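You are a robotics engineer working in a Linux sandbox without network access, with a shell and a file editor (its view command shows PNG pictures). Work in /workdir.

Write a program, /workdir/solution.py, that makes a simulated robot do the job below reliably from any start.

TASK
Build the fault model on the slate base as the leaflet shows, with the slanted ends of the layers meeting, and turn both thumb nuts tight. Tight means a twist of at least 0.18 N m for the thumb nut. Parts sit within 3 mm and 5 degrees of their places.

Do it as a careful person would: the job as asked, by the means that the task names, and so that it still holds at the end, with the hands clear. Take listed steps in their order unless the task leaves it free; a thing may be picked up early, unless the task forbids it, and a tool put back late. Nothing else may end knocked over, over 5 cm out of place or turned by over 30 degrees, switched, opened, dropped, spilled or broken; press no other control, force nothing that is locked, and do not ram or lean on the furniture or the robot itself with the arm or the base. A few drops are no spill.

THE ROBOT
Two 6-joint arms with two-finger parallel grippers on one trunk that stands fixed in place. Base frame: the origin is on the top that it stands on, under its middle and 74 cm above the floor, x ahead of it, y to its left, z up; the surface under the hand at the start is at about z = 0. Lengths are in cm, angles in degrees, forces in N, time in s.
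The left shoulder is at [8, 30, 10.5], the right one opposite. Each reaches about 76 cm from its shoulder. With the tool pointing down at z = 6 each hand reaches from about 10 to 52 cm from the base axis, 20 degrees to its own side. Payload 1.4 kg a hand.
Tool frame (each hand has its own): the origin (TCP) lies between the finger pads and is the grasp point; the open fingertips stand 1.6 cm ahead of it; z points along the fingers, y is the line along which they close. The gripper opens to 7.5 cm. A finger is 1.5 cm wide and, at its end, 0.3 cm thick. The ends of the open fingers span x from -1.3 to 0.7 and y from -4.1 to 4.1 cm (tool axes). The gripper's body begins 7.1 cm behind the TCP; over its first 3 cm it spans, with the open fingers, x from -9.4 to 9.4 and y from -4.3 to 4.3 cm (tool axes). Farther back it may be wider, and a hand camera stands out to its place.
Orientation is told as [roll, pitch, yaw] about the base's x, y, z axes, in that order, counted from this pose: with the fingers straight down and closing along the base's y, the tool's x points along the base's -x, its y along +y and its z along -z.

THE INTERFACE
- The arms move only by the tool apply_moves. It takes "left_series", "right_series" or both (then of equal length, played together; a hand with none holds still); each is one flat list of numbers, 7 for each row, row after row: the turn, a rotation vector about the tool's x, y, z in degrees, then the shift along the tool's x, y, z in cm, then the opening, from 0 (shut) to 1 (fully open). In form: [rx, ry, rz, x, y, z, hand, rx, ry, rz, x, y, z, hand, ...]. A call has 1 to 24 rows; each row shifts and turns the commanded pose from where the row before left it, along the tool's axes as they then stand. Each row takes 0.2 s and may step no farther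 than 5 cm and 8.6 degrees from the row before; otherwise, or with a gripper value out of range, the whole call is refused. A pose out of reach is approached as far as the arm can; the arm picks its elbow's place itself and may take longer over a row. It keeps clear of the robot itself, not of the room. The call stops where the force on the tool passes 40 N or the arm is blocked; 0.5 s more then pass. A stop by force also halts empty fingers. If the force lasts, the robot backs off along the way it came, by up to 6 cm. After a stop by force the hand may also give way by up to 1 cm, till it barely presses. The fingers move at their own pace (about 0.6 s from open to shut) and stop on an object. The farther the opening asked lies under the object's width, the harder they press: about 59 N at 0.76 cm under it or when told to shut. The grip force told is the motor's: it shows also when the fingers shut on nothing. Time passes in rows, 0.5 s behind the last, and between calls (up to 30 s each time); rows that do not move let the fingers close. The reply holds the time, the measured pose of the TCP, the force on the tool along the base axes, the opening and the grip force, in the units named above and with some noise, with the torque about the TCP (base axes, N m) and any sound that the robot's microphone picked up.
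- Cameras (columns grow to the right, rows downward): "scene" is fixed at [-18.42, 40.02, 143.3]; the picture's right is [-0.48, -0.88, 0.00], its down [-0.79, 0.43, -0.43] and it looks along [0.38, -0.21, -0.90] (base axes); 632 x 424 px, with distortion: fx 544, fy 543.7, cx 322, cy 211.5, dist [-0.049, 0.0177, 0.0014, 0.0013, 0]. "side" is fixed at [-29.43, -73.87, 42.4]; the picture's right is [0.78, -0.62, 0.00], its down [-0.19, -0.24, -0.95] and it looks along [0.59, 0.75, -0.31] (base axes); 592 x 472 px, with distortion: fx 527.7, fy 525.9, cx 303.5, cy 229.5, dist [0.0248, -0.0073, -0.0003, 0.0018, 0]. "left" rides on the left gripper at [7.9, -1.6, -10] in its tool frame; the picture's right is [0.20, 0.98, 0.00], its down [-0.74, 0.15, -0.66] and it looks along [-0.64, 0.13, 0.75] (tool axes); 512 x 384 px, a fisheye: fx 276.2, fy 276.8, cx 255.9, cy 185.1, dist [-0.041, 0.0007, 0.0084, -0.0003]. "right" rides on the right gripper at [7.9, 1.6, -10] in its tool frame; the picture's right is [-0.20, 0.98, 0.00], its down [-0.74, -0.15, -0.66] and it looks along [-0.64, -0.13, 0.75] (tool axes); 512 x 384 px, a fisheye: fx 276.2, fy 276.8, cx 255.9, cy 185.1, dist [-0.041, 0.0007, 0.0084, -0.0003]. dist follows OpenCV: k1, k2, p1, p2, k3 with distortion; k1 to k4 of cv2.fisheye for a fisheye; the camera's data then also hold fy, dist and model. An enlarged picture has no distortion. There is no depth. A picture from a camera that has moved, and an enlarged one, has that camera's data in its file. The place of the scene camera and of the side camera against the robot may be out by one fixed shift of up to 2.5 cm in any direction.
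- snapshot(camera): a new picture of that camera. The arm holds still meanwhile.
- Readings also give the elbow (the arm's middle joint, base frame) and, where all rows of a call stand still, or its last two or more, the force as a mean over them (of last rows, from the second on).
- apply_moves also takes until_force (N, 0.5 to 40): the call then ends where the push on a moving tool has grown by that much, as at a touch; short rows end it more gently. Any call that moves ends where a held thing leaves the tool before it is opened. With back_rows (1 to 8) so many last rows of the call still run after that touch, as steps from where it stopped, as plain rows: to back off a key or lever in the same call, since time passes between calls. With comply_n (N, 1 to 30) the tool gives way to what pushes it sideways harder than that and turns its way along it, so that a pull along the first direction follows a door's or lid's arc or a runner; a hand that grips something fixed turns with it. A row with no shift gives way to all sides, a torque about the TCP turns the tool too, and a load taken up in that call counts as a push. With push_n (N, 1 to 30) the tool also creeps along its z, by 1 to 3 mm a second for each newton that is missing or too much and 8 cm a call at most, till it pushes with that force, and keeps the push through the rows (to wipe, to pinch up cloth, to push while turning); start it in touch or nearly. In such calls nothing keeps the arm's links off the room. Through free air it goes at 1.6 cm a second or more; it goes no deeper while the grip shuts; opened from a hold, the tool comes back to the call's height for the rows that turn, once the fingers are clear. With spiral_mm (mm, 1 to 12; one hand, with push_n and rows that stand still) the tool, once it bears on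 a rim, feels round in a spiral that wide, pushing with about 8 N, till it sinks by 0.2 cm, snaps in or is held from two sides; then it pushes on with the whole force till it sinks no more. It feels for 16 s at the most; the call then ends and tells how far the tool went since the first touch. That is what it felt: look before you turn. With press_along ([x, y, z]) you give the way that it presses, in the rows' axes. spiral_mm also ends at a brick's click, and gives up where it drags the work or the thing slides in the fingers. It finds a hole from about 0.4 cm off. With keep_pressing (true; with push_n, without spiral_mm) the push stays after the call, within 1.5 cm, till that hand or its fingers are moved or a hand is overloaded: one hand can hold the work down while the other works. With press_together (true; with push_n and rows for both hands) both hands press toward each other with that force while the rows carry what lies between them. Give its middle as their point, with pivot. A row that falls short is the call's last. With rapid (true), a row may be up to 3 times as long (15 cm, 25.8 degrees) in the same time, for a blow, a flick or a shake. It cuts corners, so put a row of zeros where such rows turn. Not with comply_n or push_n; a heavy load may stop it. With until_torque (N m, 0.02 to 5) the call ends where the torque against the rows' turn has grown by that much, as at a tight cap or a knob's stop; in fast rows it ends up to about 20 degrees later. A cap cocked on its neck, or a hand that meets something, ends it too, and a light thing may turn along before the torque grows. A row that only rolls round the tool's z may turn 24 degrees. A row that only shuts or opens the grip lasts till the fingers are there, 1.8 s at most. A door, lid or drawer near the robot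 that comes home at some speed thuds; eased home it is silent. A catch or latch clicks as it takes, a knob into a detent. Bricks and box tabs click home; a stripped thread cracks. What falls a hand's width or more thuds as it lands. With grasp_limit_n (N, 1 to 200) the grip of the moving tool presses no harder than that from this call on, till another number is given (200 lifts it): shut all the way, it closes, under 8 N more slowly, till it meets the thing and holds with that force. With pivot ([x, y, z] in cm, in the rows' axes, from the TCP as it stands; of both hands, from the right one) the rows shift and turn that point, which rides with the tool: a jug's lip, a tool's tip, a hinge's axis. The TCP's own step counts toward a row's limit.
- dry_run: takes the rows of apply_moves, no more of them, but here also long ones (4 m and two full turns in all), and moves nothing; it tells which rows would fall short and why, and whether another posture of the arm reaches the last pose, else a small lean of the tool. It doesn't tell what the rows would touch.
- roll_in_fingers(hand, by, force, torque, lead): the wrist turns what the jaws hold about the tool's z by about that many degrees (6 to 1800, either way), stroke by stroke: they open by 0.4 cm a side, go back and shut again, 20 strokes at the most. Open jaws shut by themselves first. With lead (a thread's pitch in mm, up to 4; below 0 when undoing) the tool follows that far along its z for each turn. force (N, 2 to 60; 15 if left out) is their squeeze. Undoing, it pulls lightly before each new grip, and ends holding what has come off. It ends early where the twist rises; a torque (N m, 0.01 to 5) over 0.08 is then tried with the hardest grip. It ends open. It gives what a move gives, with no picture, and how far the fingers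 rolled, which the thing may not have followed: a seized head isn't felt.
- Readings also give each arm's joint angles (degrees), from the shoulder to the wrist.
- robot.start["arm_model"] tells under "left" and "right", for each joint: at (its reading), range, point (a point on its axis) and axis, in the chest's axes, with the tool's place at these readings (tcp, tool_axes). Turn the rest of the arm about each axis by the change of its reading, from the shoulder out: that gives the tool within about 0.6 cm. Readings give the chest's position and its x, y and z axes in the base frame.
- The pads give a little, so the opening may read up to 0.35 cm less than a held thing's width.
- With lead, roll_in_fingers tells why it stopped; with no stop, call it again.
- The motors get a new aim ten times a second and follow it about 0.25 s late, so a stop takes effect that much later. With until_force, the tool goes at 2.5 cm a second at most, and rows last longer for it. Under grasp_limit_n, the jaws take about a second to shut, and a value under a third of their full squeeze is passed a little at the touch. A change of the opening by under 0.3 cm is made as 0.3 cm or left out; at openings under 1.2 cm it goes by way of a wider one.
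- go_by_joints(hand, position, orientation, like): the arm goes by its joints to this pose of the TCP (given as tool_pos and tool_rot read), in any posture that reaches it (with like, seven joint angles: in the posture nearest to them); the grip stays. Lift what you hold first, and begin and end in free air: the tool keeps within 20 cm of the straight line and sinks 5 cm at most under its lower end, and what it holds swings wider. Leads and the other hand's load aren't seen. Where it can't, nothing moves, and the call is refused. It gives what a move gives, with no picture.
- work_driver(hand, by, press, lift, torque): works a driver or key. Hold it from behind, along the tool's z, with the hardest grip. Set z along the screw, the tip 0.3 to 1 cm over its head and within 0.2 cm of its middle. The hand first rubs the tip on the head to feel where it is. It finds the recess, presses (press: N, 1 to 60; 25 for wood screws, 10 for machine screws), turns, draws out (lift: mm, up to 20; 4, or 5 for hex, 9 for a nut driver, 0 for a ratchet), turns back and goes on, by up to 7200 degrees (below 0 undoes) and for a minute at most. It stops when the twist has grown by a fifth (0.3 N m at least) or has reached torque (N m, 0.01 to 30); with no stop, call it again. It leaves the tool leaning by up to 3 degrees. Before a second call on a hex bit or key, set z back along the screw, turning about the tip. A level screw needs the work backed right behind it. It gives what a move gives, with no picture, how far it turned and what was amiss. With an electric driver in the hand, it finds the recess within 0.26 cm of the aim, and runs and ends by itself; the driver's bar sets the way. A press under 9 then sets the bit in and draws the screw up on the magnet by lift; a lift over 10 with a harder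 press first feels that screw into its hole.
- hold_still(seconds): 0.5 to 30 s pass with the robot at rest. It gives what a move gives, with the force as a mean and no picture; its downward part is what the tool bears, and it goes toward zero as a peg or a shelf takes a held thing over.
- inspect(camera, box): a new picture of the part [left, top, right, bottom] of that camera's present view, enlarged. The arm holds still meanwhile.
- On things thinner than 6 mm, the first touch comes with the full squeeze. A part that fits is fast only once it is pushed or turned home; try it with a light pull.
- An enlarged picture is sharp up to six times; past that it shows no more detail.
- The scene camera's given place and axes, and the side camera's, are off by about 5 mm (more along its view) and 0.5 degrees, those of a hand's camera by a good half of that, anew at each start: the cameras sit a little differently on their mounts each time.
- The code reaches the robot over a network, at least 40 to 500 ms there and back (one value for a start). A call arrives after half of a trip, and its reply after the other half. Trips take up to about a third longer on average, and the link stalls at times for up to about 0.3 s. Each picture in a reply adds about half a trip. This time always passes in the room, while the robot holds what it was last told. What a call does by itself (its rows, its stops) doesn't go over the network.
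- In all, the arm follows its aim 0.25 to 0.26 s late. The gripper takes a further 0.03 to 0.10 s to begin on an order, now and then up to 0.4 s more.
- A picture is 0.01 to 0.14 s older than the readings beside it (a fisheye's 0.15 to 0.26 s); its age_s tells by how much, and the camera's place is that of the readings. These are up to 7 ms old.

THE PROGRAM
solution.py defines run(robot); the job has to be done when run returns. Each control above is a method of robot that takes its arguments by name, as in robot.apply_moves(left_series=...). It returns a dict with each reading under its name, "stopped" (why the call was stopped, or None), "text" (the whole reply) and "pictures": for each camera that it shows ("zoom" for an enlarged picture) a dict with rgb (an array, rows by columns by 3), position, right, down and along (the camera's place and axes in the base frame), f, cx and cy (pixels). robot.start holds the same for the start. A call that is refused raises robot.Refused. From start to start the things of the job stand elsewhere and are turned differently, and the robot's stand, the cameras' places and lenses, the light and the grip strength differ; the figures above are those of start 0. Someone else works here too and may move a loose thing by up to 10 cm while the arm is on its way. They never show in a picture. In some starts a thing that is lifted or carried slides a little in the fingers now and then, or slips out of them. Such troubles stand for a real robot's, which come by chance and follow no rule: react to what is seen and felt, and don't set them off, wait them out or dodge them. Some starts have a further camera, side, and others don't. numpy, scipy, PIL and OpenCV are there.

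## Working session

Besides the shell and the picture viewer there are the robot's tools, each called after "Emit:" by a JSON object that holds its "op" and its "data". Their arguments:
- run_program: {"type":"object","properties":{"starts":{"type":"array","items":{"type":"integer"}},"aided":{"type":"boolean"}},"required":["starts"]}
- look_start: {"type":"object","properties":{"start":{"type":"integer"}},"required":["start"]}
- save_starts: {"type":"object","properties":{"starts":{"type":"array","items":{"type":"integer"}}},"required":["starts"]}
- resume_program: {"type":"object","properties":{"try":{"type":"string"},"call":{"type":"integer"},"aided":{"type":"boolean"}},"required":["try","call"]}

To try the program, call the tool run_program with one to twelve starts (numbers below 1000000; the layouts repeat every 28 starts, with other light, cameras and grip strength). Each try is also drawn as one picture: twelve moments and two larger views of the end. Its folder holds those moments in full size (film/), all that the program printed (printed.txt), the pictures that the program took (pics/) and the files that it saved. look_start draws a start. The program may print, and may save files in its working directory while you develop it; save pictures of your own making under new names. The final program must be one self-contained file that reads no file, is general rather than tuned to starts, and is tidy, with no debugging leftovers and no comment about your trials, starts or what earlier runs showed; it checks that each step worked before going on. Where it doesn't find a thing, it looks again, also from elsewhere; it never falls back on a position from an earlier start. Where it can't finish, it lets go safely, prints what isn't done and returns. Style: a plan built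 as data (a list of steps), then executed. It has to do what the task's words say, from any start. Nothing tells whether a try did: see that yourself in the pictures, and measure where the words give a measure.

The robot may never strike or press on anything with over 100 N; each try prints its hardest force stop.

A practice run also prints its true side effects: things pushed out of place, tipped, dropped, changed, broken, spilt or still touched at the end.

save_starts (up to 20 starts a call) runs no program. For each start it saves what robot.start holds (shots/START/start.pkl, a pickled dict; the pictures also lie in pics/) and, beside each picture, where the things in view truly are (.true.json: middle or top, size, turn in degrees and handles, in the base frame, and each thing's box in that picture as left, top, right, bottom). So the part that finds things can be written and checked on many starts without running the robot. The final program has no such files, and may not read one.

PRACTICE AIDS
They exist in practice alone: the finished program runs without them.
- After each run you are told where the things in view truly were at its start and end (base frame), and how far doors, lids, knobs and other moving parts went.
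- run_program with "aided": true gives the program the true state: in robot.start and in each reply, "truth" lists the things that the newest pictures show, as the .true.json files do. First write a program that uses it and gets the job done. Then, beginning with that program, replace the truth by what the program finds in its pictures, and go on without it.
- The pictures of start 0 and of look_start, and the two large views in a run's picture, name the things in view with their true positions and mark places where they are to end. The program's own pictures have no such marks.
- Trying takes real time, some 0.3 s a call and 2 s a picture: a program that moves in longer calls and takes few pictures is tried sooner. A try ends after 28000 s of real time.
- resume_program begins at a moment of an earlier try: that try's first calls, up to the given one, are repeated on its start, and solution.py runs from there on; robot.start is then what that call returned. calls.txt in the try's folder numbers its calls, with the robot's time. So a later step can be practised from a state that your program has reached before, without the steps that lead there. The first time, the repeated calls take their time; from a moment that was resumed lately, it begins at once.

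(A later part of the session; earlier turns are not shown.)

```bash
cd /workdir && cp -r src src_041 && cat src/a_geom.py src/b_cam.py src/c_shapes.py
```

```text
import cmath
import copy
import functools
import itertools
import math

import numpy as np
import cv2
from scipy import ndimage
from scipy.spatial import ConvexHull
from scipy.spatial.distance import cdist
from scipy.spatial.transform import Rotation

# ---------------------------------------------------------------- geometry
# A pose is a 4 x 4 matrix, in cm.

DOWN = np.diag([-1.0, 1.0, -1.0])
UP = np.array([0.0, 0.0, 1.0])


def pose(R=None, p=(0, 0, 0)):
    T = np.eye(4)
    if R is not None:
        T[:3, :3] = R
    T[:3, 3] = p
    return T


def shift(x=0.0, y=0.0, z=0.0):
    return pose(None, (x, y, z))


def rot(vector):
    """Rotation matrix of a rotation vector in degrees."""
    return cv2.Rodrigues(np.radians(np.asarray(vector, float)))[0]


def rotvec(R):
    return Rotation.from_matrix(R[:3, :3]).as_rotvec(degrees=True)


def turn(x=0.0, y=0.0, z=0.0):
    return pose(rot((x, y, z)))


def inv(T):
    R = T[:3, :3].T
    return pose(R, -R @ T[:3, 3])


def apply(T, points):
    return np.asarray(points, float) @ T[:3, :3].T + T[:3, 3]


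def flat(x, y, yaw, z=0.0):
    return pose(rot((0, 0, yaw)), (x, y, z))


def yaw_of(T):
    return np.degrees(np.arctan2(T[1, 0], T[0, 0]))


def tilt_of(T):
    return np.degrees(np.arccos(np.clip(T[2, 2], -1, 1)))


def wrap(angle):
    return (angle + 180.0) % 360.0 - 180.0


def gap(A, B):
    """Distance and angle between two poses."""
    cos = (np.trace(A[:3, :3].T @ B[:3, :3]) - 1) / 2
    return np.linalg.norm(A[:3, 3] - B[:3, 3]), np.degrees(np.arccos(np.clip(cos, -1, 1)))


def blend(A, B, t):
    R = A[:3, :3] @ rot(t * rotvec(A[:3, :3].T @ B[:3, :3]))
    return pose(R, (1 - t) * A[:3, 3] + t * B[:3, 3])


def tool_pose(reading, side):
    R = Rotation.from_euler("xyz", reading[side + "_tool_rot"], degrees=True).as_matrix()
    return pose(R @ DOWN, reading[side + "_tool_pos"])


class Kinematics:
    """One arm: a turning foot, three parallel hinges, a side hinge and a roll.

    Joint values count from the posture with the upper arm upright and the tool down.
    """

    USED = [0, 1, 3, 4, 5, 6]
    ZERO = np.array([0.0, 0.0, 90.0, 90.0, 90.0, 0.0])
    AXES = np.array([[0, 0, 1], [0, 1, 0], [0, 1, 0], [0, 1, 0], [1, 0, 0], [0, 0, 1]], float)

    def __init__(self, model, chest):
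        at = np.array(model["at"])[self.USED]
        T, points, signs = np.eye(4), [], []
        for k, i in enumerate(self.USED):
            point, axis = np.array(model["point"][i]) + chest, np.array(model["axis"][i])
            points.append(apply(T, point))
            signs.append(np.sign(T[:3, :3] @ axis @ self.AXES[k]))
            R = rot(axis * (self.ZERO[k] - at[k]))
            T = T @ pose(R, point - R @ point)
        self.signs = np.array(signs)
        self.limits = np.sort((np.array(model["range"])[self.USED] - self.ZERO[:, None]) * self.signs[:, None])
        self.points = np.array(points)
        self.points[:, 1] = points[0][1]
        self.points[4] = self.points[5] = (points[5][0], points[0][1], points[4][2])
        self.foot = self.points[0]
        self.home = pose(DOWN, apply(T, np.array(model["tcp"]) + chest))
        self.home[1, 3] = self.foot[1]
        self.wrist = apply(inv(self.home), self.points[4])

    def joints(self, reading):
        return (np.array(reading)[self.USED] - self.ZERO) * self.signs

    def frames(self, q):
        """How each link is moved from the zero posture; q may hold many postures."""
        angle = np.radians(q)[..., None, None]
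        K = np.cross(np.eye(3), self.AXES[:, None])
        R = np.eye(3) + np.sin(angle) * K + (1 - np.cos(angle)) * (K @ K)
        T = np.tile(np.eye(4), R.shape[:-2] + (1, 1))
        T[..., :3, :3], T[..., :3, 3] = R, self.points - (R @ self.points[:, :, None])[..., 0]
        for i in range(1, 6):
            T[..., i, :, :] = T[..., i - 1, :, :] @ T[..., i, :, :]
        return T

    def forward(self, q):
        return self.frames(q)[..., 5, :, :] @ self.home

    def inverse(self, T):
        """Joint values for a tool pose, or None where the arm is too short."""
        P = self.points
        W = T[:3, :3] @ self.wrist + T[:3, 3]
        dx, dy = W[0] - P[0, 0], W[1] - P[0, 1]
        swing = math.atan2(dy, dx)
        c, s = math.cos(swing), math.sin(swing)
        M = np.array([[c, s, 0], [-s, c, 0], [0, 0, 1]]) @ T[:3, :3] @ DOWN
        side = math.asin(max(-1.0, min(1.0, -M[1, 2])))
        pitch, roll = math.atan2(M[0, 2], M[2, 2]), math.atan2(M[1, 0], M[1, 1])
        upper, fore, hand = (complex(d[2], d[0]) for d in np.diff(P[1:5], axis=0))
        reach = complex(W[2] - P[1, 2], math.hypot(dx, dy) - P[1, 0] + P[0, 0]) - hand * cmath.exp(1j * pitch)
        cos = (abs(reach) ** 2 - abs(upper) ** 2 - abs(fore) ** 2) / (2 * abs(upper) * abs(fore))
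        if abs(cos) >= 1:
            return None
        elbow = math.acos(cos) - cmath.phase(fore / upper)
        shoulder = cmath.phase(reach / (upper + fore * cmath.exp(1j * elbow)))
        return np.degrees([swing, shoulder, elbow, pitch - shoulder - elbow, side, roll])

    def margin(self, q):
        """Degrees that the tightest joint has to spare; a nearly stretched elbow counts as tight."""
        if q is None:
            return -90.0
        return min((q - self.limits[:, 0]).min(), (self.limits[:, 1] - q).min(), q[2] + 62.0)
# ---------------------------------------------------------------- cameras


class View:
    """A picture with its lens; T is the camera's pose (x right, y down, z along)."""

    def __init__(self, picture):
        self.rgb = np.ascontiguousarray(picture["rgb"])
        self.levels = self.rgb.astype(np.float32)
        self.height, self.width = self.rgb.shape[:2]
        u, _, v = np.linalg.svd(np.array([picture["right"], picture["down"], picture["along"]], float).T)
        self.T = pose(u @ v, picture["position"])
        self.f = np.array([picture["f"], picture.get("fy", picture["f"])], float)
        self.centre = np.array([picture["cx"], picture["cy"]], float)
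        self.model = picture.get("model")
        self.dist = np.array(picture["dist"], float) if self.model else None
        self.blur = 1.0 if self.model else 1.3

    def pixels(self, local):
        """Pixels of points that are given in the camera's own frame."""
        local = np.asarray(local, float)
        xy, z = local[..., :2], local[..., 2:]
        if self.model == "fisheye":
            r = np.maximum(np.linalg.norm(xy, axis=-1, keepdims=True), 1e-9)
            a = np.arctan2(r, z)
            k, a2 = self.dist, a * a
            xy = xy / r * a * (1 + a2 * (k[0] + a2 * (k[1] + a2 * (k[2] + a2 * k[3]))))
        else:
            xy = xy / np.maximum(z, 1e-3)
            if self.model:
                k1, k2, p1, p2, k3 = self.dist
                x, y = xy[..., 0], xy[..., 1]
                r2 = x * x + y * y
                gain = 1 + r2 * (k1 + r2 * (k2 + r2 * k3))
                xy = np.stack([x * gain + 2 * p1 * x * y + p2 * (r2 + 2 * x * x),
                               y * gain + p1 * (r2 + 2 * y * y) + 2 * p2 * x * y], -1)
        return xy * self.f + self.centre

    def project(self, points):
        return self.pixels(apply(inv(self.T), points))

    def rays(self, pixels):
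        """Unit directions, in the camera's own frame, of pixels."""
        pixels = np.asarray(pixels, float).reshape(-1, 2)
        xy = (pixels - self.centre) / self.f
        if self.model == "fisheye":
            r = np.maximum(np.linalg.norm(xy, axis=1, keepdims=True), 1e-9)
            a, k = r.copy(), self.dist
            for _ in range(8):
                a2 = a * a
                a = r / (1 + a2 * (k[0] + a2 * (k[1] + a2 * (k[2] + a2 * k[3]))))
            return np.hstack([xy / r * np.sin(a), np.cos(a)])
        if self.model:
            xy = cv2.undistortPoints(xy[:, None], np.eye(3), self.dist)[:, 0]
        out = np.hstack([xy, np.ones((len(xy), 1))])
        return out / np.linalg.norm(out, axis=1, keepdims=True)

    def on_plane(self, pixels, z=0.0):
        rays = self.rays(pixels) @ self.T[:3, :3].T
        return self.T[:3, 3] + rays * ((z - self.T[2, 3]) / rays[:, 2:])
# ---------------------------------------------------------------- the kit
# The base's frame lies on the table under its middle, x along the rods, the label toward -y.
# A layer's frame lies on its underside at the inner hole, x toward its square end.

SLATE_TOP = 2.2
SLATE_OUTLINE = ((13.46, 5.945, 0.2), (13.435, 5.915, 2.15))
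INNER_ROD, OUTER_ROD = 5.2, 9.0
INNER_TOP, OUTER_TOP = 13.4, 12.6
ROD_RADIUS = 0.29
WIDTH = 4.6
SQUARE_END = 5.3
HOLE_RADIUS = 0.375
SLANT = math.tan(math.radians(25))
FAULT_GAP = 0.08
THICKNESS = {"pink": 2.4, "red": 1.6, "black": 1.3, "blue": 1.6, "cream": 2.0, "yellow": 2.4, "green": 1.3}
STACKS = {-1: ("pink", "red", "black", "blue", "cream", "green"),
          1: ("red", "black", "blue", "cream", "yellow", "green")}
MODEL_TOP = SLATE_TOP + sum(THICKNESS[colour] for colour in STACKS[1])
NUT_RADIUS, NUT_FACE, NUT_HOLE, NUT_HEIGHT = 1.3, 1.18, 0.325, 1.45
NUT_BOSS, BOSS_RADIUS = 0.52, 0.8
NUT_STARTS = INNER_TOP - 0.4
FINGER_REACH, FINGER_HALF = 1.6, 0.65


def grasp_pose(along, lift, lean, way=1):
    """The tool's pose in a thing's frame, with the fingertips at along and lift.

    The camera is on the side of way * x, and the hand leans toward it.
    """
    return (shift(along, 0, lift + FINGER_HALF * abs(math.sin(math.radians(lean)))) @ turn(z=90 + 90 * way)
            @ pose(DOWN) @ turn(y=-lean) @ shift(z=-FINGER_REACH))


class Solid:
    """The convex hull of some points."""

    def __init__(self, corners):
        self.corners = np.array(corners, float)
        self.planes = np.unique(np.round(ConvexHull(self.corners).equations, 5) + 0.0, axis=0)

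    def height(self, points):
        """How far points lie outside the nearest face; below zero inside."""
        return (points @ self.planes[:, :3].T + self.planes[:, 3]).max(-1)

    def hides(self, eye, points, grow=0.0):
        start = self.planes[:, :3] @ eye + self.planes[:, 3] - grow
        slope = (points - eye) @ self.planes[:, :3].T
        slope = np.where(np.abs(slope) < 1e-9, 1e-9, slope)
        t = -start / slope
        enter = np.where(slope < 0, t, 0).max(1)
        return enter < np.where(slope > 0, t, 1).min(1)

    def edges(self):
        on = np.abs(self.corners @ self.planes[:, :3].T + self.planes[:, 3]) < 1e-3
        pairs = itertools.combinations(range(len(self.corners)), 2)
        return [(self.corners[i], self.corners[j], self.planes[on[i] & on[j]])
                for i, j in pairs if (on[i] & on[j]).sum() == 2]


def box(x, y, z):
    return Solid(list(itertools.product(x, y, z)))


def line_marks(a, b, step, weight=1.0):
    """Rows of point, direction and weight along a straight edge."""
    a, b = np.asarray(a, float), np.asarray(b, float)
    length = np.linalg.norm(b - a)
    n = max(1, int(length / step))
    t = (np.arange(n)[:, None] + 0.75) / (n + 0.5)
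    return np.hstack([a + t * (b - a), np.tile(np.r_[(b - a) / length, weight], (n, 1))])


def arc_marks(centre, radius, n, weight=1.0, middle=0.0, span=2 * np.pi):
    a = middle + span * ((np.arange(n) + 0.5) / n - 0.5)
    c, s, o = np.cos(a), np.sin(a), np.zeros(n)
    return np.c_[centre[0] + radius * c, centre[1] + radius * s, centre[2] + o, -s, c, o, o + weight]


def flank_marks(eye, x, lower, upper, step, weight=1.0):
    """Both outlines of an upright cone or cylinder; lower and upper are (radius, height)."""
    toward = math.atan2(eye[1], eye[0] - x)
    half = math.acos(min(0.9, lower[0] / max(math.hypot(eye[1], eye[0] - x), 1e-6)))
    return [line_marks(*[(x + r * math.cos(a), r * math.sin(a), z) for r, z in (lower, upper)], step, weight)
            for a in (toward - half, toward + half)]


def dots(xs, ys, z):
    return np.array([(x, y, z) for x in xs for y in ys], float)


def border(x0, x1, y, z):
    """Points round a level rectangle."""
    return np.vstack([dots(np.linspace(x0 + 1, x1 - 1, 6), (-y, y), z), dots((x0, x1), np.linspace(1 - y, y - 1, 4), z)])


class Shape:
    """How a thing is searched for.

    By colour: it has tints, and points inside and around its face; it needs a share of bare table around it and
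    a share of itself in sight; pitch, headings and ways_round are the poses to try.
    By its edges: marks gives points on them; clear is the share of them that a good fit finds; those at an x
    below telling tell it from its likes.
    """

    bare, in_sight, pitch, headings, ways_round = 0.35, 0.8, 0.8, range(-90, 90, 10), (0,)
    clear, telling, has_ends, upside_down = 0.55, math.inf, True, False

    @property
    def length(self):
        return np.ptp(self.solid.corners[:, 0])


class Block(Shape):
    """A flat-faced thing."""

    def __init__(self, solid):
        self.solid, self.solids = solid, [solid]
        self.edges = solid.edges()
        points = np.vstack([solid.corners] + [line_marks(a, b, 1.5)[:, :3] for a, b, _ in self.edges])
        self.balls = np.c_[points, np.zeros(len(points))]

    def outline(self, eye, step):
        marks = []
        for a, b, planes in self.edges:
            facing = (planes[:, :3] @ eye + planes[:, 3]) / np.linalg.norm(eye - (a + b) / 2)
            if facing.max() > 0.04:
                marks.append(line_marks(a, b, step, 0.6 if facing.min() > 0.04 else 1.0))
        return marks


class Layer(Block):
    """One stratum; side is -1 for the leaflet's left block and 1 for its right one."""

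    clear, ways_round = 0.7, (0, 180)
    width, apertures, bores = WIDTH, (7.2, 6.0), (0, OUTER_ROD - INNER_ROD)

    def __init__(self, side, level, upside_down=False):
        self.side, self.level, self.upside_down, self.colour = side, level, upside_down, STACKS[side][level]
        self.name = "%s %s layer" % ("left" if side < 0 else "right", self.colour)
        self.top = THICKNESS[self.colour]
        self.floor = SLATE_TOP + sum(THICKNESS[colour] for colour in STACKS[side][:level])
        middle = (SLATE_TOP + MODEL_TOP) / 2
        ends = [FAULT_GAP - INNER_ROD + side * SLANT * (middle - self.floor - z) for z in (0, self.top)]
        ends = ends[::-1] if upside_down else ends
        profile = [(ends[0], 0), (ends[1], self.top), (SQUARE_END, self.top), (SQUARE_END, 0)]
        super().__init__(Solid([(x, y, z) for x, z in profile for y in (-WIDTH / 2, WIDTH / 2)]))
        self.ends = ends  # dev
        self.tints, self.telling = (self.colour,), max(ends) + 0.01
        self.inside = dots(np.linspace(max(ends) + 0.5, SQUARE_END - 0.5, 6), (-1.7, -0.9, 0.9, 1.7), self.top)
        self.balls = np.vstack([self.balls, np.c_[self.inside, np.zeros(len(self.inside))]])
        self.around = border(min(ends) - 1, SQUARE_END + 1, WIDTH / 2 + 1, self.top / 2)
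        self.middle = np.array([(min(ends) + SQUARE_END) / 2, 0, self.top / 2])
        self.seat = flat(side * INNER_ROD, 0, 0 if side > 0 else 180, self.floor)

    @staticmethod
    def is_seated(miss):
        """Whether a pose, as seen from its seat, is that of a layer that lies flat there."""
        return np.hypot(*miss[:2, 3]) < 0.7 and abs(miss[2, 3]) < 0.35 and gap(miss, np.eye(4))[1] < 4.5

    def turned_over(self):
        return Layer(self.side, self.level, not self.upside_down)

    @staticmethod
    def attitudes():
        """The ways that it may be turned after a fall, with this side up."""
        tilts = [(roll, 0) for roll in range(-72, 91, 18)] + [(0, pitch) for pitch in (-65, -45, -30, -15, 15, 30, 45, 65, 90)]
        return [turn(z=heading) @ turn(y=pitch) @ turn(x=roll)
                for roll, pitch in tilts + list(itertools.product((-25, 25), (-18, 18))) for heading in range(0, 360, 8)]

    def carrying_grasps(self):
        reach = (SQUARE_END - self.telling) / 2 - 1.3
        return [grasp_pose((SQUARE_END + self.telling) / 2 + way * share * reach, lift, lean, way)
                for lift in (self.top / 5, self.top - 0.7) for share in (0, 0.5, -0.5, 1, -1)
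                for lean in (15, 0, 30, 45, -10, -20, -30) for way in (1, -1)]

    def holes(self, eye):
        z = self.top if eye[2] > self.top else 0.0
        return [arc_marks((x, 0, z), HOLE_RADIUS, 12, 1.5) for x in self.bores]

    def marks(self, eye, step):
        return np.vstack(self.outline(eye, step) + self.holes(eye))


class Base(Block):
    """The slate with its four rods."""

    name, tints = "slate base", ("black",)
    in_sight, pitch = 0.6, 1.5
    haunt = box((22, 90), (-36, 36), (0, INNER_TOP + 0.2))
    inside = np.vstack([border(-12.3, 12.3, 4.8, SLATE_TOP), border(-11.3, 11.3, 3.6, SLATE_TOP)])
    around = border(-14.8, 14.8, 7.3, SLATE_TOP / 2)
    middle = np.array([0, 0, SLATE_TOP / 2])

    def __init__(self):
        super().__init__(Solid([(u * x, v * y, z) for x, y, z in SLATE_OUTLINE for u in (-1, 1) for v in (-1, 1)]))
        self.solids += [box((side * x - 0.3, side * x + 0.3), (-0.3, 0.3), (0, top)) for side in (-1, 1)
                        for x, top in ((INNER_ROD, INNER_TOP), (OUTER_ROD, OUTER_TOP))]

    def rods(self, eye, step):
        marks = []
        for x, top, cone, tip in ((INNER_ROD, INNER_TOP, 0.1, 0.2), (OUTER_ROD, OUTER_TOP, 0.45, 0.13)):
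            for side in (-1, 1):
                marks += flank_marks(eye, side * x, (ROD_RADIUS, SLATE_TOP), (ROD_RADIUS, top - cone), step, 0.5)
                away = math.atan2(-eye[1], side * x - eye[0])
                marks.append(arc_marks((side * x, 0, top - 0.05), tip, 3, 1.0, away, 2.4))
                marks.append(arc_marks((side * x, 0, SLATE_TOP), ROD_RADIUS, 3, 0.7, away + np.pi, 2.4))
        return marks

    def marks(self, eye, step):
        return np.vstack(self.outline(eye, step) + self.rods(eye, step))


class Stud(Shape):
    """The threaded end of an inner rod, in the base's frame."""

    has_ends = False

    def __init__(self, side):
        self.middle = np.array([side * INNER_ROD, 0, INNER_TOP])

    def marks(self, eye, step):
        x = self.middle[0]
        flanks = flank_marks(eye, x, (ROD_RADIUS, MODEL_TOP + 0.15), (ROD_RADIUS, INNER_TOP - 0.1), step / 1.5)
        return np.vstack(flanks + [arc_marks(self.middle, 0.2, 16)])


class Nut(Shape):
    """A knurled disc on a boss; its frame lies on its underside."""

    name, tints = "thumb nut", ("amber", "yellow", "cream")
    bare, in_sight, pitch, headings, has_ends = 0.7, 0.9, 0.5, (0,), False
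    inside, around = (arc_marks((0, 0, z), radius, 10)[:, :3] for radius, z in ((0.8, NUT_HEIGHT), (2.2, 0.7)))
    top, clear, width, apertures, bores = NUT_HEIGHT, 0.6, 2 * NUT_RADIUS, (5.0, 4.0), (0,)

    def __init__(self, upside_down=False):
        self.upside_down = upside_down
        self.disc = (0, NUT_HEIGHT - NUT_BOSS) if upside_down else (NUT_BOSS, NUT_HEIGHT)
        self.middle = np.array([0, 0, np.mean(self.disc)])
        rims = np.vstack([arc_marks((0, 0, z), NUT_RADIUS, 12, middle=np.pi / 12)[:, :3] for z in (0, NUT_HEIGHT)])
        self.solid = Solid(rims)
        self.solids = [self.solid]
        self.balls = np.c_[rims, np.zeros(len(rims))]

    @staticmethod
    def is_seated(miss):
        """Whether a pose, as seen from where the thread takes it, is that of a nut on its rod."""
        return np.hypot(*miss[:2, 3]) < 0.6 and -1.2 < miss[2, 3] < 0.3 and tilt_of(miss) < 15

    def turned_over(self):
        return Nut(not self.upside_down)

    @staticmethod
    def attitudes():
        return [np.eye(4)] + [turn(z=heading) @ turn(y=tilt) for tilt in (25, 50, 90) for heading in range(0, 360, 20)]

    def carrying_grasps(self):
        return [turn(z=heading) @ grasp_pose(-lean / 90, 0.3, lean)
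                for lean in (20, 0, 40, -15, -30, 50) for heading in range(0, 360, 30)]

    def marks(self, eye, step):
        toward, n, (low, high) = math.atan2(eye[1], eye[0]), int(np.clip(8 / step, 16, 60)), self.disc
        slope = np.hypot(*eye[:2]) / max(eye[2] - NUT_HEIGHT, 1e-3)
        marks = [arc_marks((0, 0, NUT_HEIGHT), NUT_HOLE, n // 2)] if slope < 8 else []
        if step < 0.25 and slope < 3 and not self.upside_down:
            return np.vstack(marks + [arc_marks((0, 0, high), NUT_FACE, n),
                                      arc_marks((0, 0, low), NUT_RADIUS - 0.06, n // 4, 0.3, toward, 2.4)])
        rim = arc_marks((0, 0, high - 0.07), NUT_RADIUS - 0.05, n // 2, 1.0, toward + np.pi, np.pi)
        if self.upside_down:
            over_boss = rim[:, :2] + eye[:2] / np.hypot(*eye[:2]) * min(slope * NUT_BOSS, 1.0)
            rim = rim[np.linalg.norm(over_boss, axis=1) > BOSS_RADIUS + 0.05]
            marks += [arc_marks((0, 0, NUT_HEIGHT), BOSS_RADIUS, n * 3 // 4),
                      arc_marks((0, 0, high - 0.1), NUT_RADIUS - 0.07, n // 2, 0.8, toward, 2.8)]
        if slope > 0.15:
            marks += flank_marks(eye, 0, (NUT_RADIUS, low), (NUT_RADIUS, high - 0.1), step)
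        return np.vstack(marks + [rim, arc_marks((0, 0, low), NUT_RADIUS - 0.05, n // 2, 0.8, toward, 2.8)])


class Leaflet(Shape):
    """A board that leans back from its front edge, at -y."""

    name, tints = "leaflet", ("cream",)
    bare, in_sight, pitch, headings = 0.01, 0.45, 1.5, range(-120, -59, 4)
    haunt = box((58, 90), (-55, 55), (0, 27))
    FACE = np.array([(-21, -9.65, 0), (21, -9.65, 0), (21, 4.5, 26.5), (-21, 4.5, 26.5)])
    middle = FACE.mean(0)

    def __init__(self):
        self.solid = Solid(np.vstack([self.FACE, [(-21, 9.65, 0), (21, 9.65, 0)]]))
        self.solids = [self.solid]
        rim = self.marks(None, 4.0)[:, :3] - self.middle
        self.inside, self.around = self.middle + 0.94 * rim, self.middle + 1.09 * rim

    def marks(self, eye, step):
        return np.vstack([line_marks(a, b, step) for a, b in zip(self.FACE, np.roll(self.FACE, 1, 0))])
```

```bash
cd /workdir && cat src/h_room.py src/i_afind.py
```

```text
# ---------------------------------------------------------------- what the robot knows of the room


def lies_flat(T):
    return abs(T[2, 3]) < 1e-3 and T[2, 2] > 1 - 1e-6


class Thing:
    """Something that rests at a spot, is built onto the base, is in a hand, or is missing.

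    While tumbled_at is a point, it may lie any way up near there, and on or against other things.
    """

    def __init__(self, shape):
        self.shape, self.name = shape, shape.name
        self.kind = self.name.replace("left ", "").replace("right ", "")
        self.spot = self.base = self.seat = self.tumbled_at = None
        self.misses, self.looks = 0, []

    def tumble(self, point):
        self.tumbled_at, self.spot, self.base, self.looks = point, None, None, []

    def forget(self):
        """Note that it isn't at its spot. Someone may have put it elsewhere, but that isn't assumed for ever."""
        self.misses += 1
        if self.misses > 2 or self.shape.upside_down or self.tumbled_at is not None:
            self.tumbled_at = self.centre
        self.spot = None

    @property
    def placed(self):
        return self.base.placed if self.base else self.spot is not None

    @property
    def T(self):
        return self.base.T @ self.seat if self.base else self.spot.model()[0]

    @property
    def centre(self):
        return apply(self.T, self.shape.middle)


class Room:
    def __init__(self, robot):
        self.robot, self.reading = robot, robot.start
        self.estimate = Estimate()
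        self.scene = self.estimate.add(np.zeros(6), FixedEye.DEVIATION)
        self.arms = [Arm(self, "left"), Arm(self, "right")]
        self.base, self.leaflet = Thing(Base()), Thing(Leaflet())
        self.layers = [Thing(Layer(side, level)) for side in (-1, 1) for level in range(6)]
        self.nuts = [Thing(Nut()), Thing(Nut())]
        self.things = [self.base, self.leaflet] + self.layers + self.nuts
        feet = [arm.kin.foot for arm in self.arms]
        self.fixtures = [(solid, np.eye(4)) for solid in fixed_solids(feet)]
        self.guarded = [(body, np.eye(4)) for body in guarded_bodies(feet)]
        self.table = Solid([(x, y, z) for x, y, _ in feet + [(25, 0, 0)] for z in (-50, 50)])

    def mark_table(self):
        """What lies between the places where things were found and the robot's feet is table."""
        points = [(*thing.centre[:2], z) for thing in self.things if thing.placed for z in (-50, 50)]
        self.table = Solid([*self.table.corners, *points])

    def fixed(self):
        """The robot's fixed parts, and the space where a tall thing that isn't found yet may stand."""
        unknown = [thing.shape.haunt for thing in (self.base, self.leaflet) if not thing.placed]
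        return self.fixtures + [(solid, np.eye(4)) for solid in unknown]

    def loose(self):
        held = [arm.load for arm in self.arms]
        return [thing for thing in self.things if not thing.base and thing not in held]

    def missing(self):
        return [thing for thing in self.loose() if not thing.spot]

    def other(self, arm):
        return self.arms[arm is self.arms[0]]

    def bodies(self, without=()):
        return [(solid, T) for thing in self.things if thing.placed and thing not in without
                for T in [thing.T] for solid in thing.shape.solids]

    def obstacles(self, arm, without=()):
        return self.fixed() + self.bodies(without) + [(Balls(self.other(arm).balls()), np.eye(4))]

    def rest(self, seconds=0.5):
        self.reading = self.robot.hold_still(seconds=seconds)
        for arm in self.arms:
            arm.update()

    # Pictures

    def view(self, picture, arm=None):
        view = View(picture)
        view.arm = arm
        view.eye = HandEye(arm.model, arm.q, arm.play, view.T) if arm else FixedEye(self.estimate, self.scene, view.T)
        view.T = view.eye.model()[0]
        view.robot = [(Balls(other.balls()), np.eye(4), 0.7) for other in self.arms if other is not arm]
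        view.robot += [(solid, arm.tool, 0.15) for solid in hand_solids(arm.opening + 0.2)] if arm else []
        view.robot += [(other.load.shape.solid, other.tool @ inv(other.grasp), 0.2) for other in self.arms if other.load]
        return view

    def snapshot(self, arm=None):
        """A picture from a hand's camera, or from the scene camera."""
        if arm:
            self.rest()
        camera = arm.side if arm else "scene"
        return self.view(self.robot.snapshot(camera=camera)["pictures"][camera], arm)

    def zoom(self, view, points, border):
        """An enlarged picture of the part of a view that holds some points."""
        pixels = view.project(points)
        size = np.array([view.width, view.height])
        low, high = np.clip(pixels.min(0) - border, 0, size - 24), np.clip(pixels.max(0) + border, 24, size)
        reply = self.robot.inspect(camera=view.arm.side if view.arm else "scene", box=[int(v) for v in (*low, *high)])
        return self.view(reply["pictures"]["zoom"], view.arm)

    def close_up(self, view, centre, radius):
        """An enlarged picture of what lies round a point."""
        return self.zoom(view, centre + radius * np.vstack([view.T[:3, :2].T, -view.T[:3, :2].T]), 0)

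    def blockers(self, view, thing):
        back = inv(view.T)
        found = [(body, T, 0.05) for body, T in self.bodies([thing]) if not (thing.base and body in thing.base.shape.solids[:1])]
        found += [entry for entry in view.robot if entry[0] is not thing.shape.solid]
        return [(body, back @ T, grow) for body, T, grow in found]

    def fit(self, view, thing, spot, extra=0.0, part=None):
        """Fit a thing, or a part of it, near a spot; extra is a further covariance."""
        view.T, shape = view.eye.model()[0], part or thing.shape
        T, covariance = self.estimate.expect(view.eye, spot)
        centre = apply(T, shape.middle)
        if centre[2] < 1 or not in_picture(view, view.pixels(centre), -0.3 * view.width):
            return Fit(T)
        fit = locate(view, shape, T, 2 * covariance + extra, self.blockers(view, thing))
        fit.world = view.T @ fit.T
        note_fit(view, thing, fit)  # dev
        return fit

    def pin(self, view, thing, fit, slack=3.0, swivel=10.0, T=None):
        """Give a thing a new spot, from a fit."""
        T = fit.world if T is None else T
        thing.spot = Spot(self.estimate, flat(T[0, 3], T[1, 3], yaw_of(T)), slack, swivel)
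        self.estimate.record(view.eye, thing.spot, fit)
        self.estimate.solve()

    def lay(self, view, thing, fit):
        """Give a tumbled thing its spot, from a fit: flat on the table if it nearly is."""
        shape, T = thing.shape, view.T @ fit.T
        if apply(T, shape.solid.corners)[:, 2].max() < shape.top + 0.5 and tilt_of(T) < 20:
            x, y, _ = view.on_plane(view.pixels(apply(fit.T, shape.middle)), shape.middle[2])[0]
            T = flat(x, y, yaw_of(T)) @ shift(-shape.middle[0])
        thing.spot = Spot(self.estimate, T, 0.3, 2.0)

    def on_a_rod(self, shape, T):
        """Whether a rod goes through a hole of a shape at a pose."""
        if lies_flat(T) or tilt_of(T) > 25:
            return False
        holes = apply(inv(self.base.T) @ T, dots(shape.bores, [0], 0))
        near = cdist(np.abs(holes[:, :2]), [(INNER_ROD, 0), (OUTER_ROD, 0)]).min(1) < 0.7
        return (near & (holes[:, 2] < INNER_TOP - 0.15)).any()

    def learn_from(self, view, without=()):
        """Let the loose things that a hand's camera shows sharpen the estimate; forget those that aren't there."""
        for thing in [self.base] + self.layers:
            if thing.spot and thing not in without and thing.tumbled_at is None and gap(thing.T, view.T)[0] < 45:
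                fit = self.fit(view, thing, thing.spot)
                if fit.count >= 40 and fit.score > thing.shape.clear:
                    self.estimate.record(view.eye, thing.spot, fit)
                elif fit.count >= 60 and fit.score < 0.4 and thing is not self.base:
                    log("    moved", thing.name)  # dev
                    thing.forget()
        if self.estimate.fresh:
            self.estimate.solve()

    def refind(self, view, thing):
        """Measure a loose thing's place anew; False if it isn't close to its spot, or its twin lies there."""
        propped = not lies_flat(thing.T)
        fit = self.fit(view, thing, thing.spot, leeway(propped, propped, 3.0, 0.6, 0.6, 0.3 * propped))
        if fit.count < 20 or fit.score < thing.shape.clear:
            thing.forget()
            return False
        if propped:
            self.lay(view, thing, fit)
            return True
        self.pin(view, thing, fit, 0.6, 3.0, thing.T)
        for twin in self.loose():
            if twin.kind == thing.kind and twin.name != thing.name and not thing.shape.upside_down:
                other = locate(view, twin.shape, fit.T, leeway(*[0.3] * 3, *[0.1] * 3), self.blockers(view, thing))
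                log("      twin %.2f %.2f" % (fit.merit(thing.shape), other.merit(twin.shape)))  # dev
                if other.merit(twin.shape) > fit.merit(thing.shape) + 0.08:
                    thing.spot, twin.spot = twin.spot, thing.spot
                    return False
        return True

    def see_load(self, view, covariance):
        """Measure how the thing lies in the fingers; whether it is there."""
        arm = view.arm
        view.T = view.eye.model()[0]
        fit = locate(view, arm.load.shape, inv(view.T) @ arm.tool @ inv(arm.grasp), covariance, self.blockers(view, arm.load))
        note_fit(view, arm.load, fit)  # dev
        if fit.count < 20 or fit.score < arm.load.shape.clear - 0.1:
            return False
        arm.grasp = inv(view.T @ fit.T) @ arm.tool
        return True
# ---------------------------------------------------------------- finding things

# Colours against that of the table's top, as logarithms: brightness, red over green, green over blue.
TINTS = {"top": (0, 0, 0), "black": (-0.4, -0.02, -0.08), "pink": (0.36, 0.2, -0.03), "red": (-0.2, 0.56, 0.13),
         "blue": (0.02, -0.21, -0.23), "cream": (0.45, 0.01, 0.03), "green": (-0.19, -0.21, 0.39),
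         "yellow": (0.11, 0.13, 0.69), "amber": (-0.05, 0.25, 0.45)}
ARM_LENGTH = 72.0


class Survey:
    """Which tint each pixel of a view has, and which pixels show nothing that is known already."""

    def __init__(self, room, view):
        self.room, self.view, self.suspects = room, view, []
        self.pixels = np.stack(np.meshgrid(np.arange(0.0, view.width, 4), np.arange(0.0, view.height, 4)), -1)
        rays = view.rays(self.pixels) @ view.T[:3, :3].T
        self.ground = view.T[:3, 3] + rays * (view.T[2, 3] / np.maximum(-rays[:, 2:], 0.2))
        self.known = ~in_picture(view, self.pixels.reshape(-1, 2), -1)
        for body, T, grow in view.robot + [(body, T, 1.0) for body, T in room.fixtures]:
            self.cover(body, T, grow)
        ahead = np.linalg.norm(self.ground - (30, 0, 0), axis=1) + 999 * self.known
        near = self.pixels.reshape(-1, 2)[ahead <= max(35, np.percentile(ahead, 15))].astype(int)
        self.top = np.median(np.log(view.levels[near[:, 1], near[:, 0]] + 10), 0)
        self.like = self.likeness(view, 0.7)

    def likeness(self, view, blur):
        """For each tint, an image of how much more like it than like the others each pixel is."""
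        light = np.log(cv2.GaussianBlur(view.levels, (0, 0), blur) + 10) - self.top
        colour = np.dstack([light.mean(2), light[..., 0] - light[..., 1], light[..., 1] - light[..., 2]])
        like = {name: 1 / (1e-3 + np.square((colour - tint) * (0.45, 1, 1)).sum(2)) ** 3 for name, tint in TINTS.items()}
        total = sum(like.values())
        return {name: (image / total).astype(np.float32) for name, image in like.items()}

    def shadow(self, body, T, grow):
        back = inv(T)
        return body.hides(apply(back, self.view.T[:3, 3]), apply(back, self.ground), grow)

    def cover(self, body, T, grow):
        self.known |= self.shadow(body, T, grow)

    def match(self, shape, poses):
        """How well a shape's colour fills it, and ends round it, at each pose; and how much of it is in sight."""
        own = sum(self.like[tint] for tint in shape.tints)
        sight = (~self.known).reshape(self.pixels.shape[:2]).astype(np.float32)
        shares = []
        for points, images in ((shape.inside, [own]), (shape.around, [own, self.like["top"]])):
            pixels = self.view.project(points @ np.swapaxes(poses[:, :3, :3], 1, 2) + poses[:, None, :3, 3])
            seen = sample(sight, pixels / 4) * in_picture(self.view, pixels, 0)
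            shares += [seen.mean(1)] + [(sample(image, pixels) * seen).sum(1) / (seen.sum(1) + 1e-6) for image in images]
        visible, filled, _, spilt, bare = shares
        return filled * (1 - spilt) * np.minimum(1, bare / shape.bare + 0.01 / shape.bare), visible

    def likeliest(self, shape, tried):
        """The best match of a shape on the table, away from places already tried: its score and its middle's pose."""
        own, pitch = sum(self.like[tint] for tint in shape.tints), shape.pitch
        grid = np.stack(np.meshgrid(np.arange(0, ARM_LENGTH + 10, pitch), np.arange(-100, 100, pitch), 0), -1)[:, :, 0]
        pixels, places = self.view.project(grid + shape.inside.mean(0) * UP), grid.reshape(-1, 3)
        keep = cdist(places, [arm.kin.foot for arm in self.room.arms]).min(1) < ARM_LENGTH
        if shape.bare > 0.1:
            keep &= cv2.dilate(sample(own, pixels) * in_picture(self.view, pixels), np.ones((3, 3))).ravel() > 0.5
        for T in tried:
            keep &= np.linalg.norm(places - T[:3, 3], axis=1) > 5 * pitch
        places, best = places[keep], (0.0, None)
        for yaw in shape.headings if len(places) else ():
            poses = np.tile(turn(z=yaw) @ shift(-shape.middle[0]), (len(places), 1, 1))
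            poses[:, :3, 3] += places
            score, visible = self.match(shape, poses)
            score *= np.clip(2 * visible / shape.in_sight - 1, 0, 1) * (0.9 + 0.1 * visible)
            if score.max() > best[0]:
                best = (score.max(), flat(*places[score.argmax(), :2], yaw))
        return best

    def identify(self, kin, middle):
        """Find out from an enlarged picture which of some like things lies at a pose, and give it its spot."""
        room, first = self.room, kin[0].shape
        outline = np.vstack([first.around] + [solid.corners for solid in first.solids]) - (first.middle[0], 0, 0)
        view, fits = room.zoom(self.view, apply(middle, outline), 10), []
        doubt = leeway(0.7, 0.7, 5, first.pitch, first.pitch, 0.5)
        for thing in kin:
            tries, blockers = [], room.blockers(view, thing)
            for swivel in first.ways_round:
                T = middle @ turn(z=swivel) @ shift(-thing.shape.middle[0])
                tries.append(locate(view, thing.shape, inv(view.T) @ T, doubt, blockers))
            fit = max(tries, key=lambda fit: fit.score + fit.evidence(thing.shape) / 2)
            fit.world = view.T @ fit.T
            fits.append((fit.merit(thing.shape) - 1e-6 * thing.placed, thing, fit))
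        _, thing, fit = max(fits, key=lambda entry: entry[0])
        note_fit(view, thing, fit)  # dev
        log("    identify", thing.name, *["%.2f/%.3f" % (f.score, f.evidence(t.shape)) for _, t, f in fits])  # dev
        if fit.count >= 20 and fit.score > (thing.shape.clear if fit.evidence(thing.shape) > 0.03 else 0.85):
            if thing.spot:
                next(other for other in kin if not other.spot).spot = thing.spot
            room.pin(view, thing, fit)
            for other in kin:
                if other.spot and 0 < np.linalg.norm(other.centre - thing.centre) < 2.2:
                    other.spot = None
            for body, T in room.bodies([other for other in room.things if thing not in (other, other.base)]):
                self.cover(body, T, 0.2)

    def patches(self, lost):
        """Points on the table, on things or by the rods, where a lost thing's colour is seen but not accounted for."""
        room, shape, known = self.room, lost.shape, self.known.copy()
        places = dots(np.arange(0, ARM_LENGTH + 10, 0.7), np.arange(-100, 100, 0.7), 0)
        places = places[cdist(places, [arm.kin.foot for arm in room.arms]).min(1) < ARM_LENGTH]
        tops = np.zeros(len(places))
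        for thing in filter(lambda thing: thing.placed, room.things):
            solid = thing.shape.solid
            if thing is room.leaflet or (thing is not room.base and set(thing.shape.tints) & set(shape.tints)):
                known |= self.shadow(solid, thing.T, 0.2)
            if room.base in (thing, thing.base):
                under = solid.hides(thing.shape.middle + 999 * UP, apply(inv(thing.T), places))
                tops = np.maximum(tops, under * apply(thing.T, solid.corners)[:, 2].max())
        levels = [places + tops[:, None] * UP] + [places[(tops > 0) & (tops < z - 2)] + z * UP for z in (6.5, 11)]
        places, odds = np.vstack(levels) + shape.top / 2 * UP, np.repeat((1.0, 0.7, 0.8), list(map(len, levels)))
        own, sight = sum(self.like[tint] for tint in shape.tints), np.float32(~known).reshape(self.pixels.shape[:2])
        shares = []
        for radius in np.array([0.1, 0.3, 0.6, 1.5]) * shape.width:
            pixels = self.view.project(places[:, None] + arc_marks((0, 0, 0), radius, 12)[:, :3])
            shares.append((sample(own, pixels) * sample(sight, pixels / 4) * in_picture(self.view, pixels)).mean(1))
        filled = np.mean(shares[:3], 0)
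        score = odds * filled * (filled > 0.35) * (1 - 0.7 * shares[3])
        score /= 1 + np.square((places - lost.tumbled_at)[:, :2] / 30).sum(1)
        for eye, point in lost.looks:
            score[np.linalg.norm(places - point, axis=1) < 0.6 * shape.width] *= 0.4 if gap(eye, self.view.T)[0] < 3 else 0.9
        while score.max() > 0.1:
            best = places[score.argmax()]
            score[np.linalg.norm(places - best, axis=1) < 0.8 * shape.width] = 0
            yield best

    def make_out(self, thing, point):
        """Fit a tumbled thing round a point: the worth (over 1.05 if it is true), picture, fit and shape."""
        room, shape = self.room, thing.shape
        view = room.close_up(self.view, point, shape.length / 2 + 0.8 * shape.width)
        like, bodies, blockers = self.likeness(view, 3.0), room.bodies([thing]), room.blockers(view, thing)
        colour = 2 * sum(like[tint] for tint in shape.tints) - 1
        distance = np.linalg.norm(point - view.T[:3, 3])
        span = 0.8 * shape.width * view.f[0] / distance
        poses = inv(view.T) @ shift(*point) @ shape.attitudes() @ shift(*-shape.middle)
        level = poses[(view.T @ poses)[:, 2, 2] > 0.999]
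        fits = [(fit_freely(view, way_up, T, doubt, blockers), way_up) for some, count in ((poses, 12), (level, 2))
                for start in search_edges(view, shape, some, span, (), span / 22, count, colour)
                for way_up, T, doubt in either_way(shape, start, 8, 3)]
        covered = np.array([coverage(view, way_up, fit.T, colour)[0] for fit, way_up in fits])
        worths = 0.3 * covered / max(covered.max(), 0.2 * span ** 2)
        for k, (fit, way_up) in enumerate(fits):
            points = moved(view.T @ fit.T, way_up.balls)
            afloat = min(points[:, 2].min(), clearance(points, bodies).min())
            worths[k] += fit.likeness(way_up) - 0.15 * max(abs(afloat - 0.3) - 0.45 - 0.003 * distance, 0)
        fit, way_up = fits[worths.argmax()]
        note_fit(view, thing, fit)  # dev
        log("    make out", thing.name, point, "%.2f/%.2f%s" % (worths.max(), fit.score, "U" * way_up.upside_down), apply(view.T @ fit.T, shape.middle), round(tilt_of(view.T @ fit.T)))  # dev
        return worths.max(), view, fit, way_up

    def find_tumbled(self, thing):
        most = 1.05
        for point in itertools.islice(self.patches(thing), 3 if self.view.arm else 6):
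            worth, view, fit, shape = self.make_out(thing, point)
            thing.looks.append((self.view.T, point))
            if worth > 0.85:
                self.suspects.append(point * (1, 1, 0))
            if worth > most:
                most, thing.shape = worth, shape
                self.room.lay(view, thing, fit)
            if most > 1.18:
                break

    def run(self, sure=()):
        """Forget the spots that are seen to be empty, unless they are sure, and look for all that is missing."""
        room = self.room
        for thing in room.loose():
            if not thing.spot and thing.tumbled_at is not None:
                self.find_tumbled(thing)
            if thing.spot and not lies_flat(thing.T):
                self.cover(thing.shape.solid, thing.T, 0.5)
        for thing in room.layers + room.nuts:
            if thing.spot and thing.tumbled_at is None and thing not in sure:
                near = np.array([shift(x, y) @ thing.T for x in (-0.5, 0, 0.5) for y in (-0.5, 0, 0.5)])
                score, visible = self.match(thing.shape, near)
                if visible.min() > 0.95 and score.max() < 0.3:
                    log("    gone", thing.name, score.max())  # dev
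                    thing.forget()
        for body, T in room.bodies():
            self.cover(body, T, 0.2)
        for name in dict.fromkeys(thing.kind for thing in room.missing()):
            kin, tried = [thing for thing in room.loose() if thing.kind == name], []
            while len(tried) < 5 and not all(thing.spot for thing in kin):
                score, middle = max((self.likeliest(thing.shape, tried) for thing in kin), key=lambda entry: entry[0])
                if score < 0.4:
                    break
                log("    candidate", name, round(score, 2), middle[:2, 3], round(yaw_of(middle)))  # dev
                self.identify(kin, middle)
                tried.append(middle)
                if score > 0.55:
                    self.suspects.append(middle[:3, 3])

    def explains(self, points):
        """Whether the view shows bare table at each of some points."""
        pixels = self.view.project(points)[None]
        return ((sample(cv2.blur(self.like["top"], (5, 5)), pixels) > 0.7) & in_picture(self.view, pixels))[0]


def park(arm):
    """Swing an arm out to its own side."""
    if abs(arm.q[0] - 95 * arm.outward) > 5 or arm.tool[2, 3] < 12:
        arm.travel(arm.at_polar(95 * arm.outward, 24, 14, 0, -8))


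def glance(room, arm=None):
    """See, without moving, whether things still lie where they did, and where they are if not."""
    views = [room.snapshot(each) for each in dict.fromkeys([arm, None])]
    if arm:
        room.learn_from(views[0])
    Survey(room, views[-1]).run()
    if arm and room.missing():
        Survey(room, views[0]).run()


def lookouts(room, arm, suits=lambda T: True):
    """Some free poses over the table to look from."""
    rng, found, obstacles = np.random.default_rng(0), [], room.fixed() + room.bodies()
    for _ in range(20000):
        T = arm.at_polar(*rng.uniform((-110, 16, 8, -110, -40, -12), (110, 45, 24, 110, 10, 12)))
        if (suits(T) and room.table.height(T[:3, 3]) < 10 and arm.margin(T) > 7
                and arm.leeway([T], hand_balls(FULL_OPENING), obstacles + room.guarded) > 5):
            found.append(T)
            if len(found) == 80:
                break
    return found


def well_seen(T, points):
    """Which points on the table the camera of a hand at pose T sees steeply, and not behind the fingers."""
    rays = apply(inv(T), points) - CAMERA * (1, 0, 1)
    distance = np.linalg.norm(rays, axis=1)
    rays /= distance[:, None]
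    return ((distance < 50) & (rays @ (-0.64, 0, 0.77) > 0.8) & (rays @ (-0.75, 0, 0.66) < 0.93)
            & (rays @ T[2, :3] < -0.6))


def search(room, wanted):
    """Look for all that is missing, from above and then from the hands, till the wanted things are found."""
    cells = dots(np.arange(3, ARM_LENGTH, 3.0), np.arange(-90, 91, 3.0), 0)
    unseen, suspected = np.ones(len(cells)), np.zeros(len(cells), bool)

    def look(arm=None):
        survey = Survey(room, room.snapshot(arm))
        survey.run()
        room.mark_table()
        unseen[survey.explains(cells)] *= 0.2
        for place in survey.suspects:
            near = np.linalg.norm(cells - place, axis=1) < 5
            unseen[near & ~suspected], suspected[near] = 10, True
        unseen[clearance(np.c_[cells, np.zeros(len(cells))], room.bodies()) < 2] = 0
        log("   missing", [thing.name for thing in room.missing()])  # dev
        return not set(wanted) & set(room.missing())

    for arm in room.arms:
        park(arm)
    if look():
        return True
    views = [(arm, T, well_seen(T, cells)) for arm in room.arms for T in lookouts(room, arm)]
    for _ in range(min(14, len(views))):
        worth = unseen / (1 + np.maximum(room.table.height(cells), 0) / 6) ** 2
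        arm, T, seen = views.pop(int(np.argmax([worth @ seen for _, _, seen in views])))
        park(room.other(arm))
        arm.aperture = arm.aperture if arm.load else FULL_OPENING
        if arm.leeway([T], arm.cargo(), room.obstacles(arm)) > 3:
            arm.travel(T, 3.0)
            if look(arm) or look():
                return True
        unseen[seen] *= 0.1
    return False


def find(room, *things):
    """Make sure that it is known where some things are, and how they lie."""
    if set(things) & set(room.missing()) and not search(room, things):
        lost = [thing for thing in things if not thing.placed]
        for thing in set(lost) - {room.base, room.leaflet}:
            if thing.tumbled_at is None and room.base.placed:
                thing.tumbled_at = room.base.centre
        raise Trouble("not found: " + ", ".join(thing.name for thing in lost))
    for thing in things:
        if thing.spot and thing.tumbled_at is not None:
            examine(room, thing)


def in_full_view(T, point, cos=0.9):
    """Whether the camera of a hand at pose T has a point close by, in a cone ahead of the fingers."""
    ray = apply(inv(T), point) - CAMERA * (1, 0, 1)
    return cos * np.linalg.norm(ray) < ray @ (-0.35, 0, 0.94) < 40


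def close_looks(room, thing):
    """Arms and poses from which a thing is seen well, the best first and each from a new side."""
    centre, face = thing.centre, apply(thing.T, thing.shape.inside) + 0.3 * UP
    normal, bodies, looks = thing.T[:3, 2] + UP, [(body, inv(T)) for body, T in room.bodies([thing])], []
    for arm in room.arms:
        for T in lookouts(room, arm, functools.partial(in_full_view, point=centre, cos=0.96)):
            eye = apply(T, CAMERA * (1, 0, 1))
            distance = np.linalg.norm(eye - centre)
            hidden = np.any([body.hides(apply(back, eye), apply(back, face)) for body, back in bodies], 0)
            hidden = hidden | [not in_full_view(T, point) for point in face]
            steep = min(0.85, (eye - centre) @ normal / distance / np.linalg.norm(normal))
            looks.append([steep - 0.6 * hidden.mean() - abs(distance - 20) / 50, arm, T, eye])
    while looks:
        _, arm, T, eye = looks.pop(int(np.argmax([look[0] for look in looks])))
        for look in looks:
            look[0] -= max(0.0, 0.5 - np.linalg.norm(look[3] - eye) / 30)
        yield arm, T


def examine(room, thing):
    """Find out from close by how a tumbled thing lies, and which way up."""
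    best, upright = {}, 0.0
    for arm, look in itertools.islice(close_looks(room, thing), 4):
        park(room.other(arm))
        arm.aperture = FULL_OPENING
        arm.travel(look, 3.0)
        view, now = room.close_up(room.snapshot(arm), thing.centre, thing.shape.length / 2 + 2.5), [0.0, 0.0]
        for shape, T, doubt in either_way(thing.shape, inv(view.T) @ thing.T, 3, 0.5):
            fit = locate(view, shape, T, doubt, room.blockers(view, thing))
            now[shape.upside_down] = max(now[shape.upside_down], fit.likeness(shape))
            if fit.likeness(shape) > best.get(shape.upside_down, (0.8,))[0]:
                best[shape.upside_down] = fit.likeness(shape), view, fit, shape
                note_fit(view, thing, fit)  # dev
        log("    look", np.array(now))  # dev
        if max(now) > 0.8:
            upright += now[0] - now[1]
            likeness, view, fit, thing.shape = best.get(upright < 0, best[now[1] > now[0]])
            room.lay(view, thing, fit)
            if abs(upright) > 0.25 and likeness > 0.9:
                break
    if not best:
        thing.spot = None
        raise Trouble("the %s can't be made out" % thing.name)
    thing.tumbled_at = None if lies_flat(thing.T) else thing.centre
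    note_lie(room, thing)  # dev
    seats = [thing.shape.seat] if thing in room.layers else [shift(x, 0, NUT_STARTS) for x in (-INNER_ROD, INNER_ROD)]
    for seat in seats if not thing.shape.upside_down else ():
        if thing.shape.is_seated(inv(room.base.T @ seat) @ thing.T):
            thing.spot, thing.base, thing.seat = None, room.base, seat
```

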